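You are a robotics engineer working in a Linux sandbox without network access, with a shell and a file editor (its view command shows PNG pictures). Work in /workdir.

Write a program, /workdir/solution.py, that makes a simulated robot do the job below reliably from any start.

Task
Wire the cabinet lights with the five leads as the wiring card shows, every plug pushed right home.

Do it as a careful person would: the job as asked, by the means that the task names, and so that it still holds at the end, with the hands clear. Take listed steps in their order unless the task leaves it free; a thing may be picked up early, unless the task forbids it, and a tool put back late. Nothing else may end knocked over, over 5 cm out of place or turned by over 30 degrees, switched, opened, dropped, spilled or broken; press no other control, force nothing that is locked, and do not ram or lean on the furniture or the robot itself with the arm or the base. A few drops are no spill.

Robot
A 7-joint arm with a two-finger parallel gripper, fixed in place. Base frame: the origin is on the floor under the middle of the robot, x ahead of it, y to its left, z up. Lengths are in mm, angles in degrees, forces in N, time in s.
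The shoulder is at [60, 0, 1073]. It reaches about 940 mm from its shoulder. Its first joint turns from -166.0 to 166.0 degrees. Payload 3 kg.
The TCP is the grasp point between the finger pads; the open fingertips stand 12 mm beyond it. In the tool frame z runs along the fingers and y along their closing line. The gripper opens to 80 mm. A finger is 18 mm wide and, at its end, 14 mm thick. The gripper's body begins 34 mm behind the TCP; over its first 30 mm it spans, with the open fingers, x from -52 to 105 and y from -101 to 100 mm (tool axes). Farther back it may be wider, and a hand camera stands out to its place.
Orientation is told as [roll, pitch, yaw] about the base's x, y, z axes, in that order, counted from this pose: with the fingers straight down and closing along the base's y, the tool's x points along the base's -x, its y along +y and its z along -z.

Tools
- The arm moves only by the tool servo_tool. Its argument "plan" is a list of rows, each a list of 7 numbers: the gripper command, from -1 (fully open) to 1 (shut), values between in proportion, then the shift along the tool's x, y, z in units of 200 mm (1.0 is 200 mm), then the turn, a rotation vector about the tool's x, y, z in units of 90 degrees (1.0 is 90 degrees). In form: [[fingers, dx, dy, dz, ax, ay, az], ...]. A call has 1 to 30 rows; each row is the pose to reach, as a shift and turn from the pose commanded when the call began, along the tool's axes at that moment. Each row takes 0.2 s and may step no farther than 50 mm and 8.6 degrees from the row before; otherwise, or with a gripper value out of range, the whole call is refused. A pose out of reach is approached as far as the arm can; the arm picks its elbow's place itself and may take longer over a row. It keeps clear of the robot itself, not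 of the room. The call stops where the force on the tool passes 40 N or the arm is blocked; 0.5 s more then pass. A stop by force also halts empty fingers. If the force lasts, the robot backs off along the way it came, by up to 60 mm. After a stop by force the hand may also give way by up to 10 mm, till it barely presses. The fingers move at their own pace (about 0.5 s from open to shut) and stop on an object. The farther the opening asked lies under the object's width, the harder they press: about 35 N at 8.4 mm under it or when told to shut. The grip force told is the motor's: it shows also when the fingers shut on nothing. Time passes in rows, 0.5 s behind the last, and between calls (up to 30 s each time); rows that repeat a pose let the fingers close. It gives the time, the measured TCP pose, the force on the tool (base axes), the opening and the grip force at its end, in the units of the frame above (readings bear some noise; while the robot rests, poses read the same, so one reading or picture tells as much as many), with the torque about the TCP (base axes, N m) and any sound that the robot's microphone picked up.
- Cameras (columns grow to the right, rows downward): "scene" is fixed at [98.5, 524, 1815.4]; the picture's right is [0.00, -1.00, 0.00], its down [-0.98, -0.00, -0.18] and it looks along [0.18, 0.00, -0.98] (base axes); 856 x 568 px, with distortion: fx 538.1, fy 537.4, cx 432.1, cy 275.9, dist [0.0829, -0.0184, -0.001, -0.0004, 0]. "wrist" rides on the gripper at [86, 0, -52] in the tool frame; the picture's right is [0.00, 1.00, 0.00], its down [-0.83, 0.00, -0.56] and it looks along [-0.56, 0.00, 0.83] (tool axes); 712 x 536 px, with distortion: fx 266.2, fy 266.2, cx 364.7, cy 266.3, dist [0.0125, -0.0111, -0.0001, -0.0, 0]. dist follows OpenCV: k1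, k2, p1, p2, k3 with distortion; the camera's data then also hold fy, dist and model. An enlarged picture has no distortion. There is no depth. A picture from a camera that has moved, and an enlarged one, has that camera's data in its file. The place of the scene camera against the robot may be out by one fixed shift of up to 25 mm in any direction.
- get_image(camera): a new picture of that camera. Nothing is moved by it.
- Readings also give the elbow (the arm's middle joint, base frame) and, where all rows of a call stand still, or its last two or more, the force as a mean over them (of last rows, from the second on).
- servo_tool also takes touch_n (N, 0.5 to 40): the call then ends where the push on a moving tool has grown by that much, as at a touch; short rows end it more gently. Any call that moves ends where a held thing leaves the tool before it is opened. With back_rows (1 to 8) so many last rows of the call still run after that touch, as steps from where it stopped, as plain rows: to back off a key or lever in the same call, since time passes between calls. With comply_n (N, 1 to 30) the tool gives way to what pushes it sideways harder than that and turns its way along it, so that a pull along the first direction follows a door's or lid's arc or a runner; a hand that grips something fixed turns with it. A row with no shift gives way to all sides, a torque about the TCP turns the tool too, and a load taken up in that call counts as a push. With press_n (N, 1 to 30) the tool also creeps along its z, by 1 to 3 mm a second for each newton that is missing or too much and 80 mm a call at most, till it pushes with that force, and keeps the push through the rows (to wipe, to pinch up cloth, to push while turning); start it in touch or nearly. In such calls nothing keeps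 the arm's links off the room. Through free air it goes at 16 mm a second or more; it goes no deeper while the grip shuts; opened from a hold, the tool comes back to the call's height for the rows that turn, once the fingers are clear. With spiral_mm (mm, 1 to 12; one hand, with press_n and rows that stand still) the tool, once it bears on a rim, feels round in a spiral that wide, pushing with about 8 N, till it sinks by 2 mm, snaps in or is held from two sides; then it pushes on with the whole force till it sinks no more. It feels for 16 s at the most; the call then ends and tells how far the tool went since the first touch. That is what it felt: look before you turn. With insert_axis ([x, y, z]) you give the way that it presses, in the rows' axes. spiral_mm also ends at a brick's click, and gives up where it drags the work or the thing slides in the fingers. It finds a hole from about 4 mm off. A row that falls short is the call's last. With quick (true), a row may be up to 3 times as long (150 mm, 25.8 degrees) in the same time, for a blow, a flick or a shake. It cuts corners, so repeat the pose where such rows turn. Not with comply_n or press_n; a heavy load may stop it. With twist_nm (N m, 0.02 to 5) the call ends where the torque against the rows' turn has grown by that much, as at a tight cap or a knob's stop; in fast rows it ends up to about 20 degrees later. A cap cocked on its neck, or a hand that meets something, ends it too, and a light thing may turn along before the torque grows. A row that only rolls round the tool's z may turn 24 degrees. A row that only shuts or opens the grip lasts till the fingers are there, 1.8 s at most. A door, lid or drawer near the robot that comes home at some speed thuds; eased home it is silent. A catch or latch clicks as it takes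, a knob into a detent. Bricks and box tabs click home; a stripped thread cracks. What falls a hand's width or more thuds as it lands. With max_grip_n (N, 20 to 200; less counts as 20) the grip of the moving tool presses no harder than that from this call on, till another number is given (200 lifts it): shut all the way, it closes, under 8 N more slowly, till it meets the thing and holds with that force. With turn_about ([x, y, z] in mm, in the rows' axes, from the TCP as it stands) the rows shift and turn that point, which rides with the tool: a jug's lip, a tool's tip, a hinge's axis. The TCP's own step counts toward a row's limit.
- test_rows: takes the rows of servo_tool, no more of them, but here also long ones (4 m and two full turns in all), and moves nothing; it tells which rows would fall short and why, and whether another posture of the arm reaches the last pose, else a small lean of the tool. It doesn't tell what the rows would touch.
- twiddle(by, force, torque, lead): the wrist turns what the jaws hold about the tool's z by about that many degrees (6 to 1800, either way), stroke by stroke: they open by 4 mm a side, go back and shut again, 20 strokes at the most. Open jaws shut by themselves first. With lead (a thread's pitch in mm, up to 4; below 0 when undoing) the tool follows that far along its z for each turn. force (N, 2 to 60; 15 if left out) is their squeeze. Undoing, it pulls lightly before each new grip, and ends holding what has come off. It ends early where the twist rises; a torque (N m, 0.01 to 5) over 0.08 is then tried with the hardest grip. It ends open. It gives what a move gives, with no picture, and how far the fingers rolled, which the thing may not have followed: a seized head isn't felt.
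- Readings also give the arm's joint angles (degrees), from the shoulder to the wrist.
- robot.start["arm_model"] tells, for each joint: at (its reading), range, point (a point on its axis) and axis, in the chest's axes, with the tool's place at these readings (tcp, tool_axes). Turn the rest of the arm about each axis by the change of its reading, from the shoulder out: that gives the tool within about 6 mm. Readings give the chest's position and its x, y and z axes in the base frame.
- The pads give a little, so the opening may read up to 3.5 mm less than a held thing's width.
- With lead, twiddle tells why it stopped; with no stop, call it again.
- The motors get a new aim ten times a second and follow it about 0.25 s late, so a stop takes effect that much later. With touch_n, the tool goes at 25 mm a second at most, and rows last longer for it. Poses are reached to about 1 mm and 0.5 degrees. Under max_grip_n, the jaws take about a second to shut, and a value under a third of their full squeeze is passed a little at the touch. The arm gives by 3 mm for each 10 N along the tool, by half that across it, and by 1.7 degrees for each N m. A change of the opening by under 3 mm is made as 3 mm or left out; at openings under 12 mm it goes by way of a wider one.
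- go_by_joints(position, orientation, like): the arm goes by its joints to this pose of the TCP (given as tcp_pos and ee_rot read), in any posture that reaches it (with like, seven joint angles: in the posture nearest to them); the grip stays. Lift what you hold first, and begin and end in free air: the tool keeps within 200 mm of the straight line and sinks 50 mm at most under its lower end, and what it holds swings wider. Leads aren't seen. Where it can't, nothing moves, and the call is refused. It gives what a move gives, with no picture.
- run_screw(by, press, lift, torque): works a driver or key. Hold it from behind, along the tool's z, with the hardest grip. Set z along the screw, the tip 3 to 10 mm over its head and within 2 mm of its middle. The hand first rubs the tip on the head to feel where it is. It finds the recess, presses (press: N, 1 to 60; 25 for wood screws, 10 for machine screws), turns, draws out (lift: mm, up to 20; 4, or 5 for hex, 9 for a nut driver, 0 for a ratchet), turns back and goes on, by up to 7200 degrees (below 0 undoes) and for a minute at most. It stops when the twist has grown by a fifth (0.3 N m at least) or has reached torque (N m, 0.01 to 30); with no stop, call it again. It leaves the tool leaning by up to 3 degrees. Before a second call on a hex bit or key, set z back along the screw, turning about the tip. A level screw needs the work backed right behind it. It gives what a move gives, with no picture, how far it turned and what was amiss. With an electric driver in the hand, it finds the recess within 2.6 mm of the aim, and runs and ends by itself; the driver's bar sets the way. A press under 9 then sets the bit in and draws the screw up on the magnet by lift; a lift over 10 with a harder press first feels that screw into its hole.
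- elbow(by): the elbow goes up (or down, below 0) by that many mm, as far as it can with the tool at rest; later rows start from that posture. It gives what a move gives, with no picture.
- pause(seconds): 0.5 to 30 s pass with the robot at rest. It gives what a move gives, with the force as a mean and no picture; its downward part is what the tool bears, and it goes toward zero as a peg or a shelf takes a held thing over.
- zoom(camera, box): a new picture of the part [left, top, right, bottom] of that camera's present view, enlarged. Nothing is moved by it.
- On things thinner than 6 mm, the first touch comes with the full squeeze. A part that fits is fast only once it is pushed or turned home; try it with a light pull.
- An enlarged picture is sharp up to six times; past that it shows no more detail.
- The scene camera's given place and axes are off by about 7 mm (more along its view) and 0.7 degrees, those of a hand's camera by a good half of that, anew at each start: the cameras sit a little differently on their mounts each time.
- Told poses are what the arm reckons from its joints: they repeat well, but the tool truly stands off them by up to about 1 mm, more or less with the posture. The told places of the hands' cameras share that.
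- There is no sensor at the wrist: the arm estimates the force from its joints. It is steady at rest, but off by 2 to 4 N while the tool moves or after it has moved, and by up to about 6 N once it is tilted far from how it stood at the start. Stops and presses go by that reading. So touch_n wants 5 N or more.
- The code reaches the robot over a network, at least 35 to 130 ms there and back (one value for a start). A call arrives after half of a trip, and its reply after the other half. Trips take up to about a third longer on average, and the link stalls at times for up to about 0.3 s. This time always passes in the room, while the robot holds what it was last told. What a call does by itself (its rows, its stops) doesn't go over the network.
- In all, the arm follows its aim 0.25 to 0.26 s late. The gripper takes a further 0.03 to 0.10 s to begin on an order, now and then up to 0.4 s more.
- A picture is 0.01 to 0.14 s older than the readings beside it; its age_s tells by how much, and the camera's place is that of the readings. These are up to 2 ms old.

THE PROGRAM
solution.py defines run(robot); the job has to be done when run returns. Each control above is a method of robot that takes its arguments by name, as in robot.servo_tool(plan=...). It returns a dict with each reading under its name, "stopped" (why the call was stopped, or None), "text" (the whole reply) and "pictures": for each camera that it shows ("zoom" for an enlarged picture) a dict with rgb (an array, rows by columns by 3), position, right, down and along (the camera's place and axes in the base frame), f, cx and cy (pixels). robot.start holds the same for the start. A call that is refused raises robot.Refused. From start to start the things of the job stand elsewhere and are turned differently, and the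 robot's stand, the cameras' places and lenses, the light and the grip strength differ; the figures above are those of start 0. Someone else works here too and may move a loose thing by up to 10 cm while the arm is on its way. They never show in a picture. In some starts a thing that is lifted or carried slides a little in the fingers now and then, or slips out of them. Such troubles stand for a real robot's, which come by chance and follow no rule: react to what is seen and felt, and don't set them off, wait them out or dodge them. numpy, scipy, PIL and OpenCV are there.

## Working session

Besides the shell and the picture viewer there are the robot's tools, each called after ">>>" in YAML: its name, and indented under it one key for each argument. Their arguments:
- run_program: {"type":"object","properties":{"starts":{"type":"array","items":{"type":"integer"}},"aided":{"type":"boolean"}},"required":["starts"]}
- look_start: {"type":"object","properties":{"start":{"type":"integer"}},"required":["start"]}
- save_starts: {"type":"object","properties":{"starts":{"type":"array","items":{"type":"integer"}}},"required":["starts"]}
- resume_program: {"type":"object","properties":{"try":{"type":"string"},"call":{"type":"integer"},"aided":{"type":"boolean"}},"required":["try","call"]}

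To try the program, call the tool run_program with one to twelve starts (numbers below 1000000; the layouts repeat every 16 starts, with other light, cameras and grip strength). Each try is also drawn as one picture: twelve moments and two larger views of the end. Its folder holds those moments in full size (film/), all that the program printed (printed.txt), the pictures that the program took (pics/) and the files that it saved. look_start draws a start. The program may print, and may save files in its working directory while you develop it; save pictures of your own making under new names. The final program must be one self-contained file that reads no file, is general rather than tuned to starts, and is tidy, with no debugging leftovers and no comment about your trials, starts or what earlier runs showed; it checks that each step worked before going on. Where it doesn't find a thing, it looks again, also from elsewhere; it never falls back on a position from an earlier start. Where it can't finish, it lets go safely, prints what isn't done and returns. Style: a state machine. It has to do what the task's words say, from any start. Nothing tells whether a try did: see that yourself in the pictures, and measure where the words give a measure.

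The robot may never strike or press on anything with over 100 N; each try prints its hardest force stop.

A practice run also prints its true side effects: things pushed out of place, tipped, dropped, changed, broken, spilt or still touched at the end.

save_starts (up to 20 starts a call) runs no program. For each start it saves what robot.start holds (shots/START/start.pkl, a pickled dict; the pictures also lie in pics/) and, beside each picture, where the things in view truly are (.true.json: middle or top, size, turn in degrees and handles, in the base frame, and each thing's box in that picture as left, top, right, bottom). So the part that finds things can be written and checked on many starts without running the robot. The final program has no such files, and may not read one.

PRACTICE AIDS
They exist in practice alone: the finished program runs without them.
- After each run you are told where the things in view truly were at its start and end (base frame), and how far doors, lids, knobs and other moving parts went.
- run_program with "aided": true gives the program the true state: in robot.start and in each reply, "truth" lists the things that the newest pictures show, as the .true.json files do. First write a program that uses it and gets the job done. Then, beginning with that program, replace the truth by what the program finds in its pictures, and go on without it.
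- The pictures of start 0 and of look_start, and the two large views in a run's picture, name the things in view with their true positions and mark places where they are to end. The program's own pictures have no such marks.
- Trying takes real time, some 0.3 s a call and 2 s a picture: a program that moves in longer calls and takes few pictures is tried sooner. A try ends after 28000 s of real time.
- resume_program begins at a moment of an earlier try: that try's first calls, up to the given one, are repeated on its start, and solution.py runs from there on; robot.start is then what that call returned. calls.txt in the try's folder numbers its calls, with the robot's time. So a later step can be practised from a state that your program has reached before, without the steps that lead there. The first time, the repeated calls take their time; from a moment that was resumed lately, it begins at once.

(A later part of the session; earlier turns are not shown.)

View /workdir/dev/a.png

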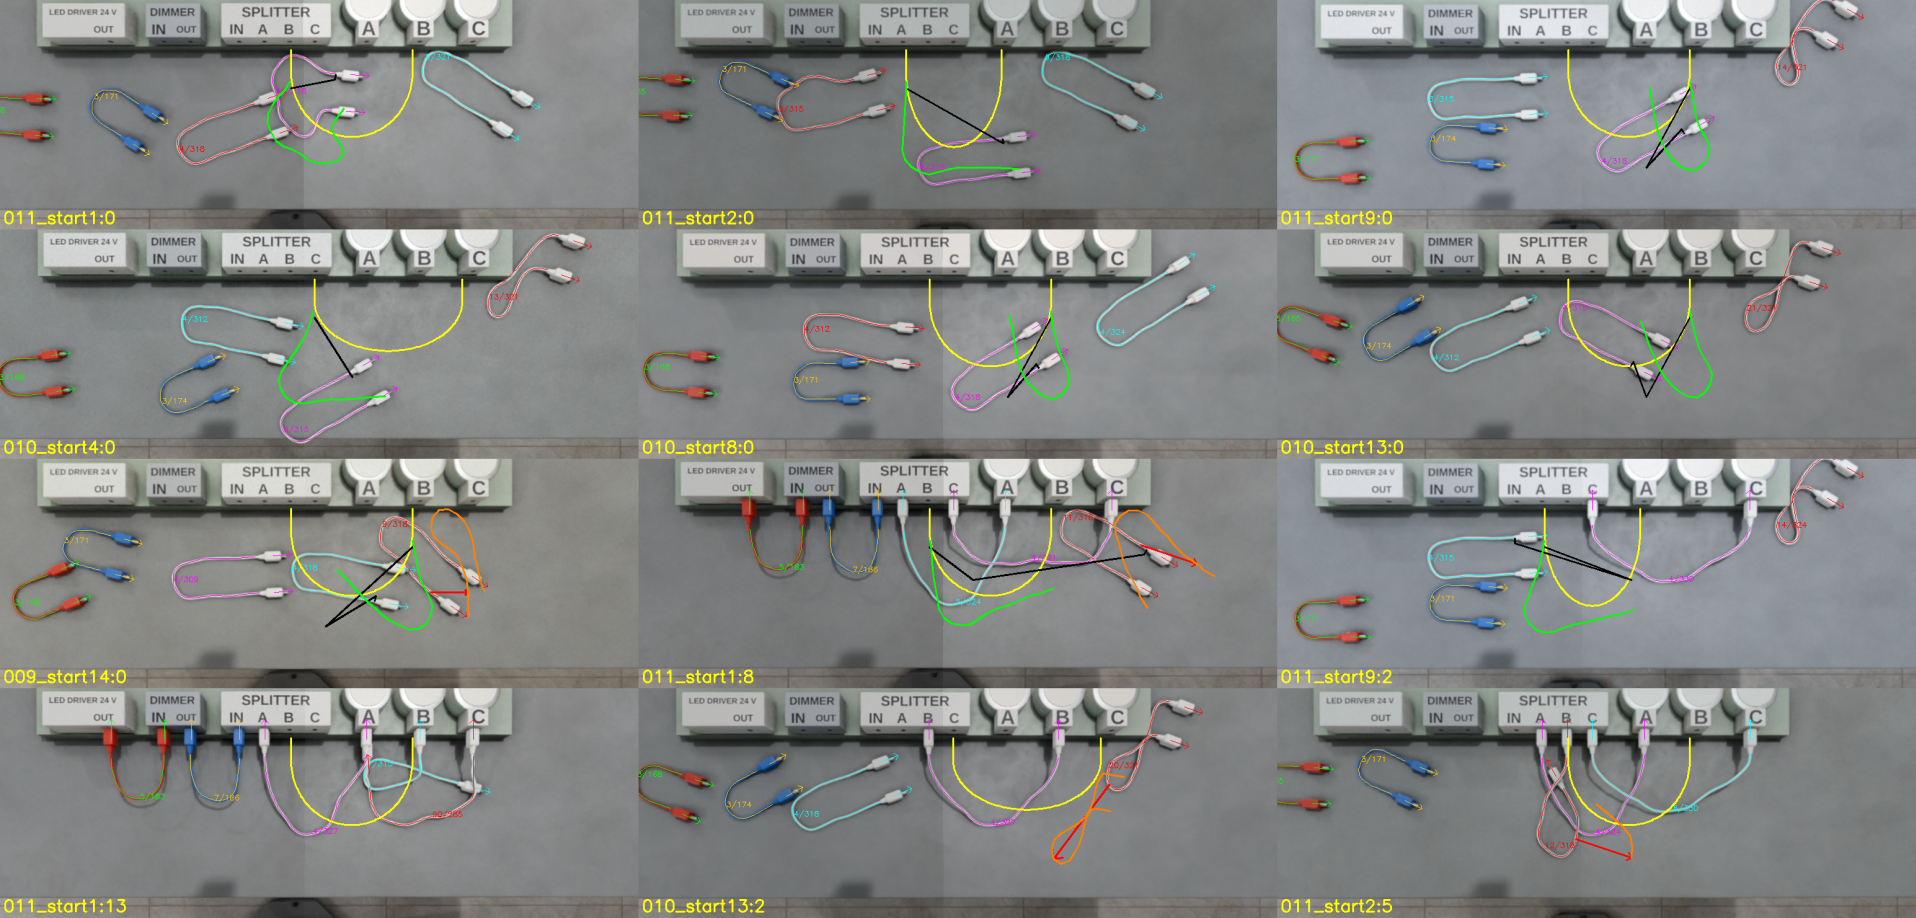

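```bash
cd /workdir && ls . src dev && wc -l src/*.py && cat build.sh && cat src/10*.py src/20*.py
```

```text
.:
build.sh
dev
pics
runs
shots
solution.py
src
start0

dev:
a.png
b.png
base.py
brief.sh
cards.py
exp_survey.py
held_set.py
hook.py
lib.py
old
sheet.py
sim.py
surv.py
t1.py
t10.py
t11.py
t12.py
t13.py
t14.py
t15.py
t16.py
t2.py
t3.py
t4.py
t5.py
t6.py
t7.py
t8.py
t9.py
util.py
x0.npy

src:
10_core.py
20_board.py
30_plugs.py
40_leads.py
50_arm.py
60_grips.py
70_plan.py
80_job.py
  167 src/10_core.py
  124 src/20_board.py
  299 src/30_plugs.py
  183 src/40_leads.py
  174 src/50_arm.py
  209 src/60_grips.py
  307 src/70_plan.py
  393 src/80_job.py
 1856 total
#!/bin/sh
cd /workdir && cat src/[1-8]*.py > solution.py && if [ "$1" != final ]; then cat dev/hook.py >> solution.py; fi && python -c "import ast;ast.parse(open('solution.py').read())"
"""Wire the cabinet lights: red, blue and three white leads, as the wiring card shows."""
import collections
import functools
import itertools
import math

import cv2
import numpy as np
from scipy import ndimage
from scipy.optimize import least_squares
from scipy.spatial import cKDTree
from scipy.spatial.transform import Rotation

UP = np.array([0.0, 0.0, 1.0])
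FINGERS_DOWN = np.diag([-1.0, 1.0, -1.0])
SHOULDER = np.array([60.0, 0.0, 1073.0])

# The kit, in the board's frame: the origin is the driver's socket, x runs along the row of
# sockets, y into the sockets and z up.
SOCKETS = {'driver OUT': 0.0, 'dimmer IN': 80.0, 'dimmer OUT': 120.0, 'splitter IN': 193.0,
           'splitter A': 231.0, 'splitter B': 269.0, 'splitter C': 307.0,
           'light A': 385.0, 'light B': 465.0, 'light C': 545.0}
WIRING = [('red', 'driver OUT', 'dimmer IN'), ('blue', 'dimmer OUT', 'splitter IN'),
          ('white', 'splitter A', 'light A'), ('white', 'splitter B', 'light B'),
          ('white', 'splitter C', 'light C')]
TABLE_Z = -33.0
BOARD_BOX = ((-125.0, -2.0, TABLE_Z), (615.0, 148.0, -15.0))
MODULE_BOXES = [((-90.0, 0.0, -15.0), (30.0, 50.0, 15.0)), ((60.0, 0.0, -15.0), (140.0, 50.0, 15.0)),
                ((170.0, 0.0, -15.0), (330.0, 50.0, 15.0))]
for _x in (385.0, 465.0, 545.0):
    MODULE_BOXES += [((_x - 15, 0.0, -15.0), (_x + 15, 28.0, 15.0)),
                     ((_x - 35, 24.0, -15.0), (_x + 35, 93.0, 18.0))]
BENCH_HEIGHT = 740.0  # only aims the first look; the sockets then give the true height


class Trouble(Exception):
    """A step did not work out."""


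def mate(socket):
    return next(b if a == socket else a for _, a, b in WIRING if socket in (a, b))


# ---------------------------------------------------------------------------------- geometry

def unit(v):
    return v / max(np.linalg.norm(v), 1e-9)


def ramp(value, zero, one):
    return np.clip((value - zero) / (one - zero), 0, 1)


def wrap(degrees):
    return (degrees + 180.0) % 360.0 - 180.0


def heading(v):
    return math.degrees(math.atan2(v[1], v[0]))


def level(degrees):
    """The level unit vector with this heading."""
    return np.array([math.cos(math.radians(degrees)), math.sin(math.radians(degrees)), 0.0])


def turn(vector):
    return Rotation.from_rotvec(vector, degrees=True).as_matrix()


def turn_between(a, b):
    """The rotation vector, in a's own axes and in degrees, that takes frame a to frame b."""
    return Rotation.from_matrix(a.T @ b).as_rotvec(degrees=True)


def frame(yaw, pitch=0.0, roll=0.0):
    """Axes whose x has this heading and dips by pitch."""
    return Rotation.from_euler('xyz', [roll, pitch, yaw], degrees=True).as_matrix()


def box_corners(box):
    return np.array(list(itertools.product(*zip(*box))), float)


class Board:
    """The board's frame in the robot's base frame."""

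    def __init__(self, origin, yaw):
        self.origin = np.array(origin, float)
        self.yaw = yaw  # heading of the way into the sockets
        self.axes = frame(yaw - 90.0)

    def world(self, points):
        return self.origin + np.asarray(points, float) @ self.axes.T

    def local(self, points):
        return (np.asarray(points, float) - self.origin) @ self.axes

    def socket(self, name):
        return self.world([SOCKETS[name], 0.0, 0.0])

    @property
    def table(self):
        return self.origin[2] + TABLE_Z


class View:
    """A picture with its camera; fix corrects the camera's told place and axes."""

    def __init__(self, picture, fix=None):
        self.picture = picture
        self.rgb = picture['rgb']
        left, _, right = np.linalg.svd(np.array([picture['right'], picture['down'], picture['along']], float))
        self.axes = left @ right
        self.eye = np.array(picture['position'], float)
        if fix is not None:
            self.eye = self.eye + fix[:3] @ self.axes
            self.axes = turn(fix[3:]) @ self.axes
        self.f = picture['f']
        self.matrix = np.array([[self.f, 0, picture['cx']], [0, picture.get('fy') or self.f, picture['cy']], [0, 0, 1]])
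        dist = picture.get('dist')
        self.dist = np.zeros(5) if dist is None else np.array(dist, float)

    def project(self, points):
        c = (np.asarray(points, float) - self.eye) @ self.axes.T
        depth = np.maximum(c[..., 2], 1e-3)
        x, y = c[..., 0] / depth, c[..., 1] / depth
        if self.dist.any():
            k1, k2, p1, p2, k3 = self.dist
            r2 = np.minimum(x * x + y * y, 4.0)
            gain = 1 + r2 * (k1 + r2 * (k2 + r2 * k3))
            x, y = (x * gain + 2 * p1 * x * y + p2 * (r2 + 2 * x * x),
                    y * gain + p1 * (r2 + 2 * y * y) + 2 * p2 * x * y)
        k = self.matrix
        return np.stack([k[0, 0] * x + k[0, 2], k[1, 1] * y + k[1, 2]], -1)

    def rays(self, pixels):
        flat = cv2.undistortPoints(np.asarray(pixels, float).reshape(-1, 1, 2), self.matrix, self.dist)[:, 0]
        rays = np.c_[flat, np.ones(len(flat))] @ self.axes
        return (rays / np.linalg.norm(rays, axis=1, keepdims=True)).reshape(np.shape(pixels)[:-1] + (3,))

    def mm_per_pixel(self, point):
        return ((point - self.eye) @ self.axes[2]) / self.f

    def inside(self, pixels, margin=1):
        rows, cols = self.rgb.shape[:2]
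        return ((pixels[..., 0] >= margin) & (pixels[..., 0] <= cols - 1 - margin)
                & (pixels[..., 1] >= margin) & (pixels[..., 1] <= rows - 1 - margin))

    def resample(self, points):
        """The colours seen at a grid of points, and which of the points are in the picture."""
        pixels = np.clip(self.project(points), -1e4, 1e4).astype(np.float32)
        colours = cv2.remap(self.rgb.astype(np.float32), pixels[..., 0], pixels[..., 1], cv2.INTER_LINEAR,
                            borderMode=cv2.BORDER_REPLICATE)
        return colours, self.inside(pixels)


def plane_grid(origin, across, down, xs, ys):
    return origin + xs[None, :, None] * across + ys[:, None, None] * down


def local_peaks(score, size, floor):
    """Row and column of each local maximum over floor, the highest first."""
    rows, cols = np.nonzero((score == ndimage.maximum_filter(score, size)) & (score > floor))
    order = np.argsort(-score[rows, cols])
    return list(zip(rows[order], cols[order]))


# ------------------------------------------------------------------------- finding the board

def spot_board(view):
    """The board's rough place, from its green outline, and how well that fits."""
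    step = 5.0
    xs, ys = np.arange(-900, 1500, step), np.arange(-1400, 1400, step)
    top = BENCH_HEIGHT - TABLE_Z + BOARD_BOX[1][2]
    colours, seen = view.resample(plane_grid(top * UP, level(0), level(90), xs, ys))
    if not seen.any():
        return None, 0.0
    red, green, blue = np.moveaxis(cv2.GaussianBlur(colours, (0, 0), 0.8), -1, 0)
    tint = (green - (red + blue) / 2) / ((red + green + blue) / 3 + 15)
    tint = (np.clip((tint - np.median(tint[seen])) / 0.06, 0, 1) * seen).astype(np.float32)
    reach = np.arange(-420, 421, step)
    middle = np.mean(BOARD_BOX, axis=0)
    near = np.hypot(*np.meshgrid(xs - SHOULDER[0], ys - SHOULDER[1])) < 1000
    best = (0.0, None)
    for yaw in range(-180, 180, 3):
        local = plane_grid(np.zeros(3), level(0), level(90), reach, reach) @ frame(yaw - 90.0) + middle

        def within(box, margin=0.0):
            return np.all((local[..., :2] > np.array(box[0][:2]) - margin)
                          & (local[..., :2] < np.array(box[1][:2]) + margin), -1)

        paint = within(BOARD_BOX) & ~np.any([within(box) for box in MODULE_BOXES], 0)
        rest = within(BOARD_BOX, 35.0) & ~paint
        kernel = (paint / paint.sum() - rest / rest.sum()).astype(np.float32)
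        score = cv2.filter2D(tint, -1, kernel, borderType=cv2.BORDER_CONSTANT)
        facing = np.add.outer((ys - SHOULDER[1]) * level(yaw)[1], (xs - SHOULDER[0]) * level(yaw)[0]) > 150
        score = score * (near & facing)
        row, col = np.unravel_index(score.argmax(), score.shape)
        if score[row, col] > best[0]:
            origin = np.array([xs[col], ys[row], 0.0]) - frame(yaw - 90.0) @ middle
            origin[2] = BENCH_HEIGHT - TABLE_Z
            best = (float(score[row, col]), Board(origin, float(yaw)))
    return best[1], best[0]


def dark_spots(view, board, xs, zs, floor=0.22):
    """Round dark spots on the plane of the sockets, the clearest first, as points on that plane."""
    step = xs[1] - xs[0]
    colours, seen = view.resample(plane_grid(board.origin, board.axes[:, 0], UP, xs, zs))
    shade = np.log(colours.mean(2) + 8)
    x, z = np.meshgrid(*[np.arange(-6.5, 6.51, step)] * 2)
    radius, angle = np.hypot(x, z), np.arctan2(z, x)

    def mean_over(mask):
        return cv2.filter2D(shade, -1, (mask / mask.sum()).astype(np.float32))

    rim = (radius > 4) & (radius < 6.2)
    sides = np.array([mean_over(rim & (np.cos(angle - k * np.pi / 3) > 0.85)) for k in range(6)])
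    sides -= mean_over(radius < 2.9)
    score, weakest = sides.mean(0), sides.min(0)
    seen = ndimage.minimum_filter(seen, int(12 / step), mode='constant')
    spots = []
    for i, j in local_peaks(score, int(6 / step), floor):
        if seen[i, j] and weakest[i, j] > max(floor, 0.5 * score[i, j]):
            fine = [(a - c) / min(2 * (a - 2 * b + c), -1e-9) for a, b, c in (score[i, j - 1:j + 2], score[i - 1:i + 2, j])]
            spots.append(board.world([xs[j] + fine[0] * step, 0.0, zs[i] + fine[1] * step]))
    return spots


def spot_socket(view, board, name, within):
    """Where the view shows this socket's hole on the plane of the sockets, or None."""
    span = np.arange(-within - 7, within + 7.01, 0.25)
    expected = board.socket(name)
    spots = [p for p in dark_spots(view, board, SOCKETS[name] + span, span) if np.linalg.norm(p - expected) < within]
    return spots[0] if spots else None


def match_sockets(view, rough):
    """The board's place from the pattern of its holes in one view, or None."""
    spots = dark_spots(view, rough, np.arange(-130, 680, 0.5), np.arange(-90, 90, 0.5))[:60]
    if len(spots) < 6:
        return None
    spots = np.array(spots)
    pixels, along = view.project(spots), rough.local(spots)[:, 0]
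    rays = spots - view.eye
    rays /= -rays[:, 2:]
    offsets = np.array(list(SOCKETS.values()))
    row = offsets[:, None] * np.array([1.0, 0.0, 0.0])
    tree, best = cKDTree(pixels), (0.0, None)
    for a, b in itertools.combinations(offsets, 2):
        if b - a < 220:
            continue
        for i, j in itertools.product(np.nonzero(abs(along - a) < 90)[0], np.nonzero(abs(along - b) < 90)[0]):
            span = rays[j] - rays[i]
            drop = (b - a) / max(np.linalg.norm(span), 1e-6)
            board = Board(view.eye + rays[i] * drop - a * unit(span), heading(span) + 90.0)
            if abs(wrap(board.yaw - rough.yaw)) < 12 and np.linalg.norm(board.origin - rough.origin) < 150:
                miss = tree.query(view.project(board.world(row)))[0] * view.mm_per_pixel(board.world(row[5]))
                score = np.clip(1 - (miss / 3.0) ** 2, 0, None).sum()
                if score > best[0]:
                    best = (score, board)
    return best[1] if best[0] > 6.5 else None


def adjust(pictures, board):
    """The board's place and the hand camera's correction that fit the holes in all the pictures."""
    fix = np.zeros(6)
    for within in (13.0, 4.0):
        sightings = []
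        for picture in pictures:
            view = View(picture, fix)
            found = {name: spot_socket(view, board, name, within) for name in SOCKETS
                     if unit(board.socket(name) - view.eye) @ board.axes[:, 1] > 0.45}
            found = {name: spot for name, spot in found.items() if spot is not None}
            if found:
                spots = np.array(list(found.values()))
                sightings.append((picture, [[SOCKETS[name], 0, 0] for name in found], view.project(spots),
                                  view.mm_per_pixel(spots)[:, None]))
        if len(sightings) < 4:
            raise Trouble('too few views show the sockets')

        def misses(x):
            trial = Board(x[:3], x[3])
            return np.concatenate([((View(picture, x[4:]).project(trial.world(local)) - pixels) * scale).ravel()
                                   for picture, local, pixels, scale in sightings] + [x[4:7] / 15, x[7:] / 3])

        result = least_squares(misses, np.r_[board.origin, board.yaw, fix], loss='cauchy', f_scale=0.7 if within < 5 else 2.0)
        board, fix = Board(result.x[:3], result.x[3]), result.x[4:]
    return board, fix, float(np.percentile(abs(result.fun), 80))
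```

```bash
cd /workdir && cat src/80*.py
```

```text
# ---------------------------------------------------------------------------- the state machine

# Places for the hand camera, in the board's frame.
FIRST_LOOKS = [(272, -230, 250), (272, -280, 330), (200, -220, 220), (340, -220, 220)]
SURVEY_LOOKS = [(290, -170, 440), (430, -140, 420), (150, -200, 420)]
# Looks at the sockets: the x that is looked at, and the look's turn, its dip and the hand's pitch.
SOCKET_LOOKS = [(60, 0, 28, -22), (80, -38, 42, -5), (250, 38, 42, -5), (270, 0, 50, 12),
                (460, -38, 42, -5), (460, 0, 28, -22), (400, 38, 42, -5)]

CRUISE = 130.0    # the TCP's height over the table while the hand is empty
CARRY = 25.0      # a carried plug's height over the sockets
HOME_GAP = 1.6    # a plug that stands out farther than this is not home
MOST_SURVEYS = 70


def miswired(leads, seated):
    """The sockets whose plugs belong to another lead than the plug in their mate."""
    return [plug.socket for lead in leads if lead.cost < CLEAR for plug in lead.plugs
            if plug.socket and mate(plug.socket) in seated and lead.other(plug).socket != mate(plug.socket)]


class Job:
    """Each state does one step, checks it and returns the next state."""

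    def __init__(self, robot):
        self.robot, self.arm = robot, Arm(robot)
        self.board = self.chart = self.room = None
        self.leads = []
        self.seated = {}      # socket: plug, in the order of seating
        self.checked = set()  # sockets looked at closely since anything was last moved
        self.proud = set()    # sockets whose plugs were last seen short of home
        self.balked = []      # plugs that were gone for in vain, as they lay
        self.tugged = []      # places at which cables were pinched
        self.tries = collections.Counter()
        self.plan = self.plug = self.socket = None
        self.held = self.hole = self.roll = None
        self.clicked = False

    def run(self):
        state = self.find_board
        while state:
            try:
                state = state()
            except Exception as trouble:  # whatever went wrong, the hand lets go and looks anew
                print(f'{state.__name__}: {trouble}')
                if state == self.finish:
                    return
                state = self.recover if self.may_try('recover', MOST_SURVEYS) else self.finish

    # ---- what several states share

    def may_try(self, what, most):
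        self.tries[what] += 1
        return self.tries[what] <= most

    def must(self, went, what):
        if not went:
            raise Trouble(f"{what}: {self.arm.reply['stopped'] or 'the arm fell short'}")

    def fly(self, goal, width=None):
        """Takes the empty hand to a pose, over everything on the table."""
        arm, floor = self.arm, self.board.table + CRUISE
        up, over = (within_reach(pose.shifted(max(0.0, floor - pose.tcp[2]) * UP)) for pose in (arm.aim, goal))
        self.must(arm.move(up), 'rising')
        arm.travel(over, goal, grip=width and opening(width), rest=1)
        self.must(not arm.reply['stopped'], 'crossing the table')

    def come_down(self, pose, width):
        """Brings the open fingers down to a grip, feeling the last of the way."""
        arm = self.arm
        self.checked.clear()
        self.must(arm.travel(pose.shifted(-20 * pose.axes[:, 2]), grip=opening(width), step=15), 'coming down')
        arm.settle()
        arm.move(pose, step=5, rest=1, touch_n=8)
        self.must(arm.gap(arm.measured(), pose) < 3.5, 'coming down')

    def shut(self, least, most):
        self.arm.move(grip=SHUT, rest=1)
        if not least < self.arm.width < most:
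            raise Trouble(f'the fingers closed to {self.arm.width} mm')

    def let_go(self, width):
        """Opens the fingers and draws them up, feeling whether a cable comes along."""
        arm = self.arm
        self.held = None
        clear = within_reach(arm.aim.shifted(-32 * arm.aim.axes[:, 2]))
        for wider in (0.0, 6.0, 12.0):
            arm.move(grip=opening(width + wider), rest=1)
            if arm.move(clear, step=5, rest=1, touch_n=10):
                break

    def look_at(self, middle, half):
        """An enlarged picture of a box about a place, with half sides along the tool's axes."""
        return self.arm.look(middle + box_corners((-np.array(half), half)) @ self.arm.aim.axes.T)

    def at_depth(self, depth):
        return seating_pose(self.board, self.held, self.hole, depth, self.roll)

    def depth(self):
        """How deep the held plug's pin is in its hole."""
        return (self.arm.measured().point(self.held.point(PIN_TIP)) - self.hole) @ self.board.axes[:, 1]

    def grip_on_plug(self):
        grip = self.room.plug_grip(self.plug, self.socket)
        if grip is None:
            raise Trouble('there is no room for the fingers')
        return grip

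    def takeable(self, plug):
        return plug.score > 0 and sum(plug.same_as(other, 6.0) for other in self.balked) < 2

    def judge_seat(self, view, socket):
        """Notes what a close view shows of a seated plug."""
        gap = seat_gap(view, self.board, self.seated[socket])
        self.checked.add(socket)
        if gap == math.inf:
            del self.seated[socket]
            self.proud.discard(socket)
        elif gap is not None:
            self.seated[socket] = seated_plug(self.board, self.seated[socket].colour, socket, max(gap, 0.0) * (gap > HOME_GAP))
            (self.proud.add if gap > HOME_GAP else self.proud.discard)(socket)

    # ---- finding things

    def find_board(self):
        """Finds the board in the scene picture, then its row of sockets from nearer."""
        arm, robot = self.arm, self.robot
        if not self.may_try('board', len(FIRST_LOOKS)):
            return self.finish
        count = self.tries['board']
        pictures = [robot.start['pictures']['scene']]
        if count > 1:
            aside = SHOULDER + 350 * level(heading(arm.aim.tcp - SHOULDER) + 20 * count * (-1) ** count) + 80 * UP
            arm.travel(Pose([*arm.aim.tcp[:2], aside[2]], arm.aim.yaw), arm.eye_at(aside, heading(aside - SHOULDER), -35), rest=1)
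            pictures = [robot.get_image(camera=name)['pictures'][name] for name in ('scene', 'wrist')]
        rough, score = max((spot_board(View(picture)) for picture in pictures), key=lambda found: found[1])
        if score < 0.15:
            raise Trouble('the board is not in sight')
        pose = arm.eye_at(rough.world(FIRST_LOOKS[count - 1]), rough.yaw, 0)
        self.must(arm.travel(pose.shifted(max(0.0, arm.aim.tcp[2] - pose.tcp[2]) * UP), pose, rest=1), 'going to the board')
        first = arm.look(rough.world(box_corners(((-100, 0, -70), (645, 0, 70)))))
        board = match_sockets(first, rough)
        if board is None:
            raise Trouble('the sockets are not in sight')
        pictures = [first.picture]
        for x, side, dip, pitch in SOCKET_LOOKS:
            eye = board.world([x, 0, 0]) - 190 * frame(board.yaw + side, dip)[:, 0]
            arm.travel(arm.eye_at(eye, board.yaw + side, pitch), rest=1)
            pictures.append(arm.look(board.world(box_corners(((max(x - 100, -25), 0, -30), (min(x + 100, 570), 0, 30))))).picture)
        board, fix, miss = adjust(pictures, board)
        if miss > 0.7:
            raise Trouble('the views of the sockets disagree')
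        self.board, arm.fix = board, fix
        return self.survey

    def survey(self):
        """Maps the leads from above; where that leaves doubts, from other places too."""
        board, arm = self.board, self.arm
        if not self.may_try('survey', MOST_SURVEYS):
            return self.finish
        results = []
        for eye in SURVEY_LOOKS:
            self.fly(arm.eye_at(board.world(eye), board.yaw, 18))
            views = [arm.look(board.world(box_corners(((left, -320, TABLE_Z), (right, 130, TABLE_Z)))))
                     for left, right in ((-300, eye[0] + 10), (eye[0] - 10, 860))]
            chart = Map(views, board, (-300, -310), (860, 140), 1.0)
            leads = find_leads(chart, list(self.seated.values()), self.leads)
            doubt = (sum(max(0.0, lead.cost - CLEAR) for lead in leads if lead.loose)
                     + LOST * (abs(len(WIRING) - len(leads)) + 3 * bool(miswired(leads, self.seated))))
            results.append((doubt, chart, leads))
            if doubt < 8:
                break
        _, self.chart, self.leads = min(results, key=lambda result: result[0])
        self.room = Room(board, self.seated, self.leads)
        return self.choose

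    def inspect(self):
        """Looks closely at a seated plug and its neighbours."""
        near = [name for name in self.seated if 0 <= SOCKETS[name] - SOCKETS[self.socket] <= 80]
        middle = np.mean([self.seated[name].middle for name in near], axis=0)
        self.fly(within_reach(Pose(middle + 55 * UP, wrist_yaw(self.board.yaw, middle))))
        view = self.look_at(middle, (30, 58, 10))
        for name in near:
            self.judge_seat(view, name)
        return self.choose if all(name in self.seated for name in near) else self.survey

    def choose(self):
        """Decides what is next: a seat to put right, a lead to finish, one to begin, or a plug to pull clear."""
        done = len(self.seated) == len(SOCKETS)
        for self.socket in SOCKETS:
            if self.socket in self.proud and self.may_try(('press', self.socket), 3):
                return self.press_again
            if self.socket in set(self.seated) - self.checked and (done or not self.chart.shows(self.seated[self.socket])):
                return self.inspect
        wrong = miswired(self.leads, self.seated)
        for self.socket in reversed(self.seated):
            if self.socket in wrong and self.may_try('unplug', 3):
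                return self.unplug

        planner = Planner(self.room, self.chart, self.takeable)
        for step in planner.steps():
            for lead, above, worth in planner.hindrances(step):
                kind = ('tug', len(self.seated), lead.colour, len(lead.loose), bool(above))
                self.plan = self.may_try(kind, 2 if above else 6) and planner.tug(lead, above, self.tugged)
                if self.plan and self.plan.cost < worth:
                    return self.tug
            if step.route is not None:
                self.plan, self.plug, self.socket = step, step.plug, step.socket
                return self.approach
        return self.survey if not done and self.may_try('look again', 2) else self.finish

    # ---- one plug into one socket

    def approach(self):
        """Finds the plug again from two heights, and comes to rest right over it."""
        colour = self.plug.colour
        self.balked.append(self.plug)
        grip = self.grip_on_plug()
        self.fly(within_reach(grip.pose.shifted(95 * UP)), grip.width)
        view = self.look_at(self.plug.middle, (50, 50, 10))
        x, y, _ = self.board.local(self.plug.middle)
        near = Map([view], self.board, (x - 65, y - 65), (x + 65, y + 65), 0.5).plugs(colour, self.seated.values(), 3)
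        found = [plug for pair in near for plug in pair if plug.score > pair[0].score - 0.15 and plug.same_as(self.plug, 14.0)]
        if not found:
            raise Trouble('the plug is not where it was')
        edges = [Edges(view, colour, self.plug.middle)]
        self.plug = fit_plug(edges, found[0], (2, 2, 2, 8, 6, 6), (2.5, 2, 1.5, 1, 0.7))
        grip = self.grip_on_plug()
        self.must(self.arm.travel(within_reach(grip.pose.shifted(40 * UP)), grip=opening(grip.width), rest=1), 'hovering')
        edges.append(Edges(self.look_at(self.plug.middle, (32, 22, 10)), colour, self.plug.middle))
        self.plug = fit_plug(edges, self.plug, (3, 3, 4, 15, 10, 6), (2.5, 2, 1.5, 1, 0.7))
        if fit_plug(edges[1:], self.plug, (1, 1, 1, 3, 3, 3), (0.7,)).score < 0.35:
            raise Trouble('the plug is not where it was')
        return self.pick

    def pick(self):
        grip = self.grip_on_plug()
        self.come_down(grip.pose, grip.width)
        self.shut(10.5, 15.0)
        self.held = in_hand(self.plug, self.arm.measured())
        return self.carry

    def carry(self):
        """Takes the plug along its route, low over the table, to just before its socket."""
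        arm, board = self.arm, self.board
        self.hole, self.roll = board.socket(self.socket), self.room.seating_roll(self.held, self.socket) or 0
        tail, stage = self.held.point(TAIL), self.at_depth(STAGE)
        poses = [within_reach(arm.aim.toward(stage, share, tail).placing(tail, board.world([x, y, CARRY])))
                 for x, y, share in self.plan.route[1:]]
        self.must(arm.move(*poses, stage, step=20, swing=6, pivot=tail, rest=1, touch_n=12), 'carrying')
        self.tries['push'] = 0
        return self.align

    def align(self):
        """Looks how the plug sits in the fingers now, and where its hole is."""
        if self.arm.width < 10.5:
            raise Trouble('the plug has left the fingers')
        here = self.arm.measured()
        view = self.look_at(here.point(self.held.middle + [-8, 0, 0]), (40, 14, 12))
        seen = fit_held(view, self.held, here)
        if seen.score > 0.55:
            self.held = seen
        self.roll = self.room.seating_roll(self.held, self.socket)
        if self.roll is None:
            raise Trouble('the plug sits too badly in the fingers')
        hole = spot_socket(view, self.board, self.socket, 1.6)
        if hole is not None:
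            self.hole = hole
        return self.enter

    def enter(self):
        """Feels the pin into its hole."""
        arm = self.arm
        self.must(arm.move(self.at_depth(STAGE + 3), self.at_depth(-5.0), step=6, rest=1, touch_n=8), 'nearing the socket')
        arm.settle()
        arm.move(self.at_depth(6.0), step=1.5, touch_n=9)
        self.clicked = 'snap' in arm.heard
        if self.depth() < 1.5 and self.tries['push']:
            way = [float(v) for v in self.board.axes[:, 1] @ arm.aim.axes]
            arm.move(rest=2, press_n=12, spiral_mm=4, insert_axis=way)
            self.clicked = 'snap' in arm.heard
            arm.settle()
            self.hole = arm.aim.point(self.held.point(PIN_TIP)) - self.depth() * self.board.axes[:, 1]
        return self.push if self.depth() >= 1.5 else self.back_out

    def push(self):
        """Pushes the plug home, harder if it has not clicked."""
        arm = self.arm
        arm.move(self.at_depth(PIN_LENGTH + 10.0), step=1.5, touch_n=28)
        self.clicked |= 'snap' in arm.heard
        if not self.clicked:
            arm.move(self.at_depth(self.depth() + 12.0), step=1.0, rest=2, touch_n=35)
            self.clicked = 'snap' in arm.heard
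        arm.move(arm.measured().shifted(-0.5 * self.board.axes[:, 1]), rest=1)
        if not self.clicked and self.depth() < PIN_LENGTH - 2.5:
            return self.back_out
        self.seated[self.socket] = seated_plug(self.board, self.held.colour, self.socket)
        return self.release

    def release(self):
        """Lets go, rises and looks whether the plug is home."""
        if not self.clicked and self.tries['press', self.socket] == 0:
            self.proud.add(self.socket)
        self.let_go(SNUG + 1)
        self.judge_seat(self.look_at(self.seated[self.socket].middle, (32, 22, 10)), self.socket)
        return self.survey

    # ---- putting things right

    def take_seated(self):
        plug = self.seated[self.socket]
        self.hole = self.board.socket(self.socket)
        held, self.roll = self.room.seated_grip(plug)
        pose = seating_pose(self.board, held, plug.point(PIN_TIP), 0.0, self.roll)
        self.fly(pose.shifted(-40 * pose.axes[:, 2]), SNUG + 1)
        self.come_down(pose, SNUG + 1)
        self.shut(10.5, 15.0)
        self.held, self.clicked, self.tries['push'] = held, False, 0

    def back_out(self):
        """Draws back a pin that missed its hole or stuck in it, for another aim."""
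        self.seated.pop(self.socket, None)
        self.arm.move(self.at_depth(-3.0), step=2.0)
        self.must(self.arm.travel(self.at_depth(STAGE), step=6, rest=1), 'backing out')
        if not self.may_try('push', 3):
            raise Trouble('the pin does not go in')
        return self.align

    def press_again(self):
        self.take_seated()
        self.proud.discard(self.socket)
        return self.push

    def unplug(self):
        """Draws a plug out of the wrong socket."""
        self.take_seated()
        self.arm.move(self.at_depth(STAGE), step=2.0, rest=1)
        if self.depth() < 0:
            del self.seated[self.socket]
        return self.recover

    def tug(self):
        """Pinches a cable and pulls its plug into the open."""
        arm, tug = self.arm, self.plan
        self.tugged.append(tug.point)
        grip = self.room.cable_grip(tug.point, tug.yaw)
        self.fly(within_reach(grip.pose.shifted(45 * UP)), grip.width)
        found = spot_cable(self.look_at(tug.point, (20, 24, 5)), tug.lead.colour, tug.point, grip.pose.yaw)
        grip = found and self.room.cable_grip(*found)
        if not grip:
            raise Trouble('the cable is not where it was')
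        self.come_down(grip.pose, grip.width)
        self.shut(0.8, 6.0)
        x, y, spin = tug.route[-1]
        place = self.board.world([x, y, TABLE_Z + 3.0])
        end = within_reach(Pose(place + FINGERTIP, within_wrist(arm.aim.yaw + spin, place)))
        arm.move(arm.aim.shifted(8 * UP), end.shifted(6 * UP), end, step=15, swing=6, touch_n=9)
        self.let_go(grip.width)
        return self.survey

    def recover(self):
        """Lays down whatever the fingers hold, clear of the sockets, and opens them."""
        arm = self.arm
        arm.settle()
        if self.held is not None and arm.width > 8 and self.socket not in self.seated:
            _, y, z = self.board.local(in_room(self.held, arm.aim).middle)
            out = arm.aim.shifted(min(0.0, OPEN_Y[1] - y) * self.board.axes[:, 1])
            arm.move(out, step=10, touch_n=10)
            arm.move(arm.aim.shifted(min(0.0, TABLE_Z + BODY_HALF[2] + 2.0 - z) * UP), step=10, touch_n=8)
        self.held = None
        if arm.grip == SHUT:
            self.let_go(max(SNUG + 1, arm.width + 5))
        return self.survey if self.board else self.find_board

    def finish(self):
        """Tells what is not done, and takes the hand clear."""
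        wrong = miswired(self.leads, self.seated)
        for name in SOCKETS:
            if name not in self.seated:
                print(f'not done: {name} has no plug')
            elif name in wrong:
                print(f'not done: {name} has the wrong lead')
            elif name in self.proud:
                print(f'not done: the plug in {name} is not home')
        self.recover()
        if self.board:
            self.fly(self.arm.eye_at(self.board.world(SURVEY_LOOKS[0]), self.board.yaw, 18))


def run(robot):
    Job(robot).run()
```

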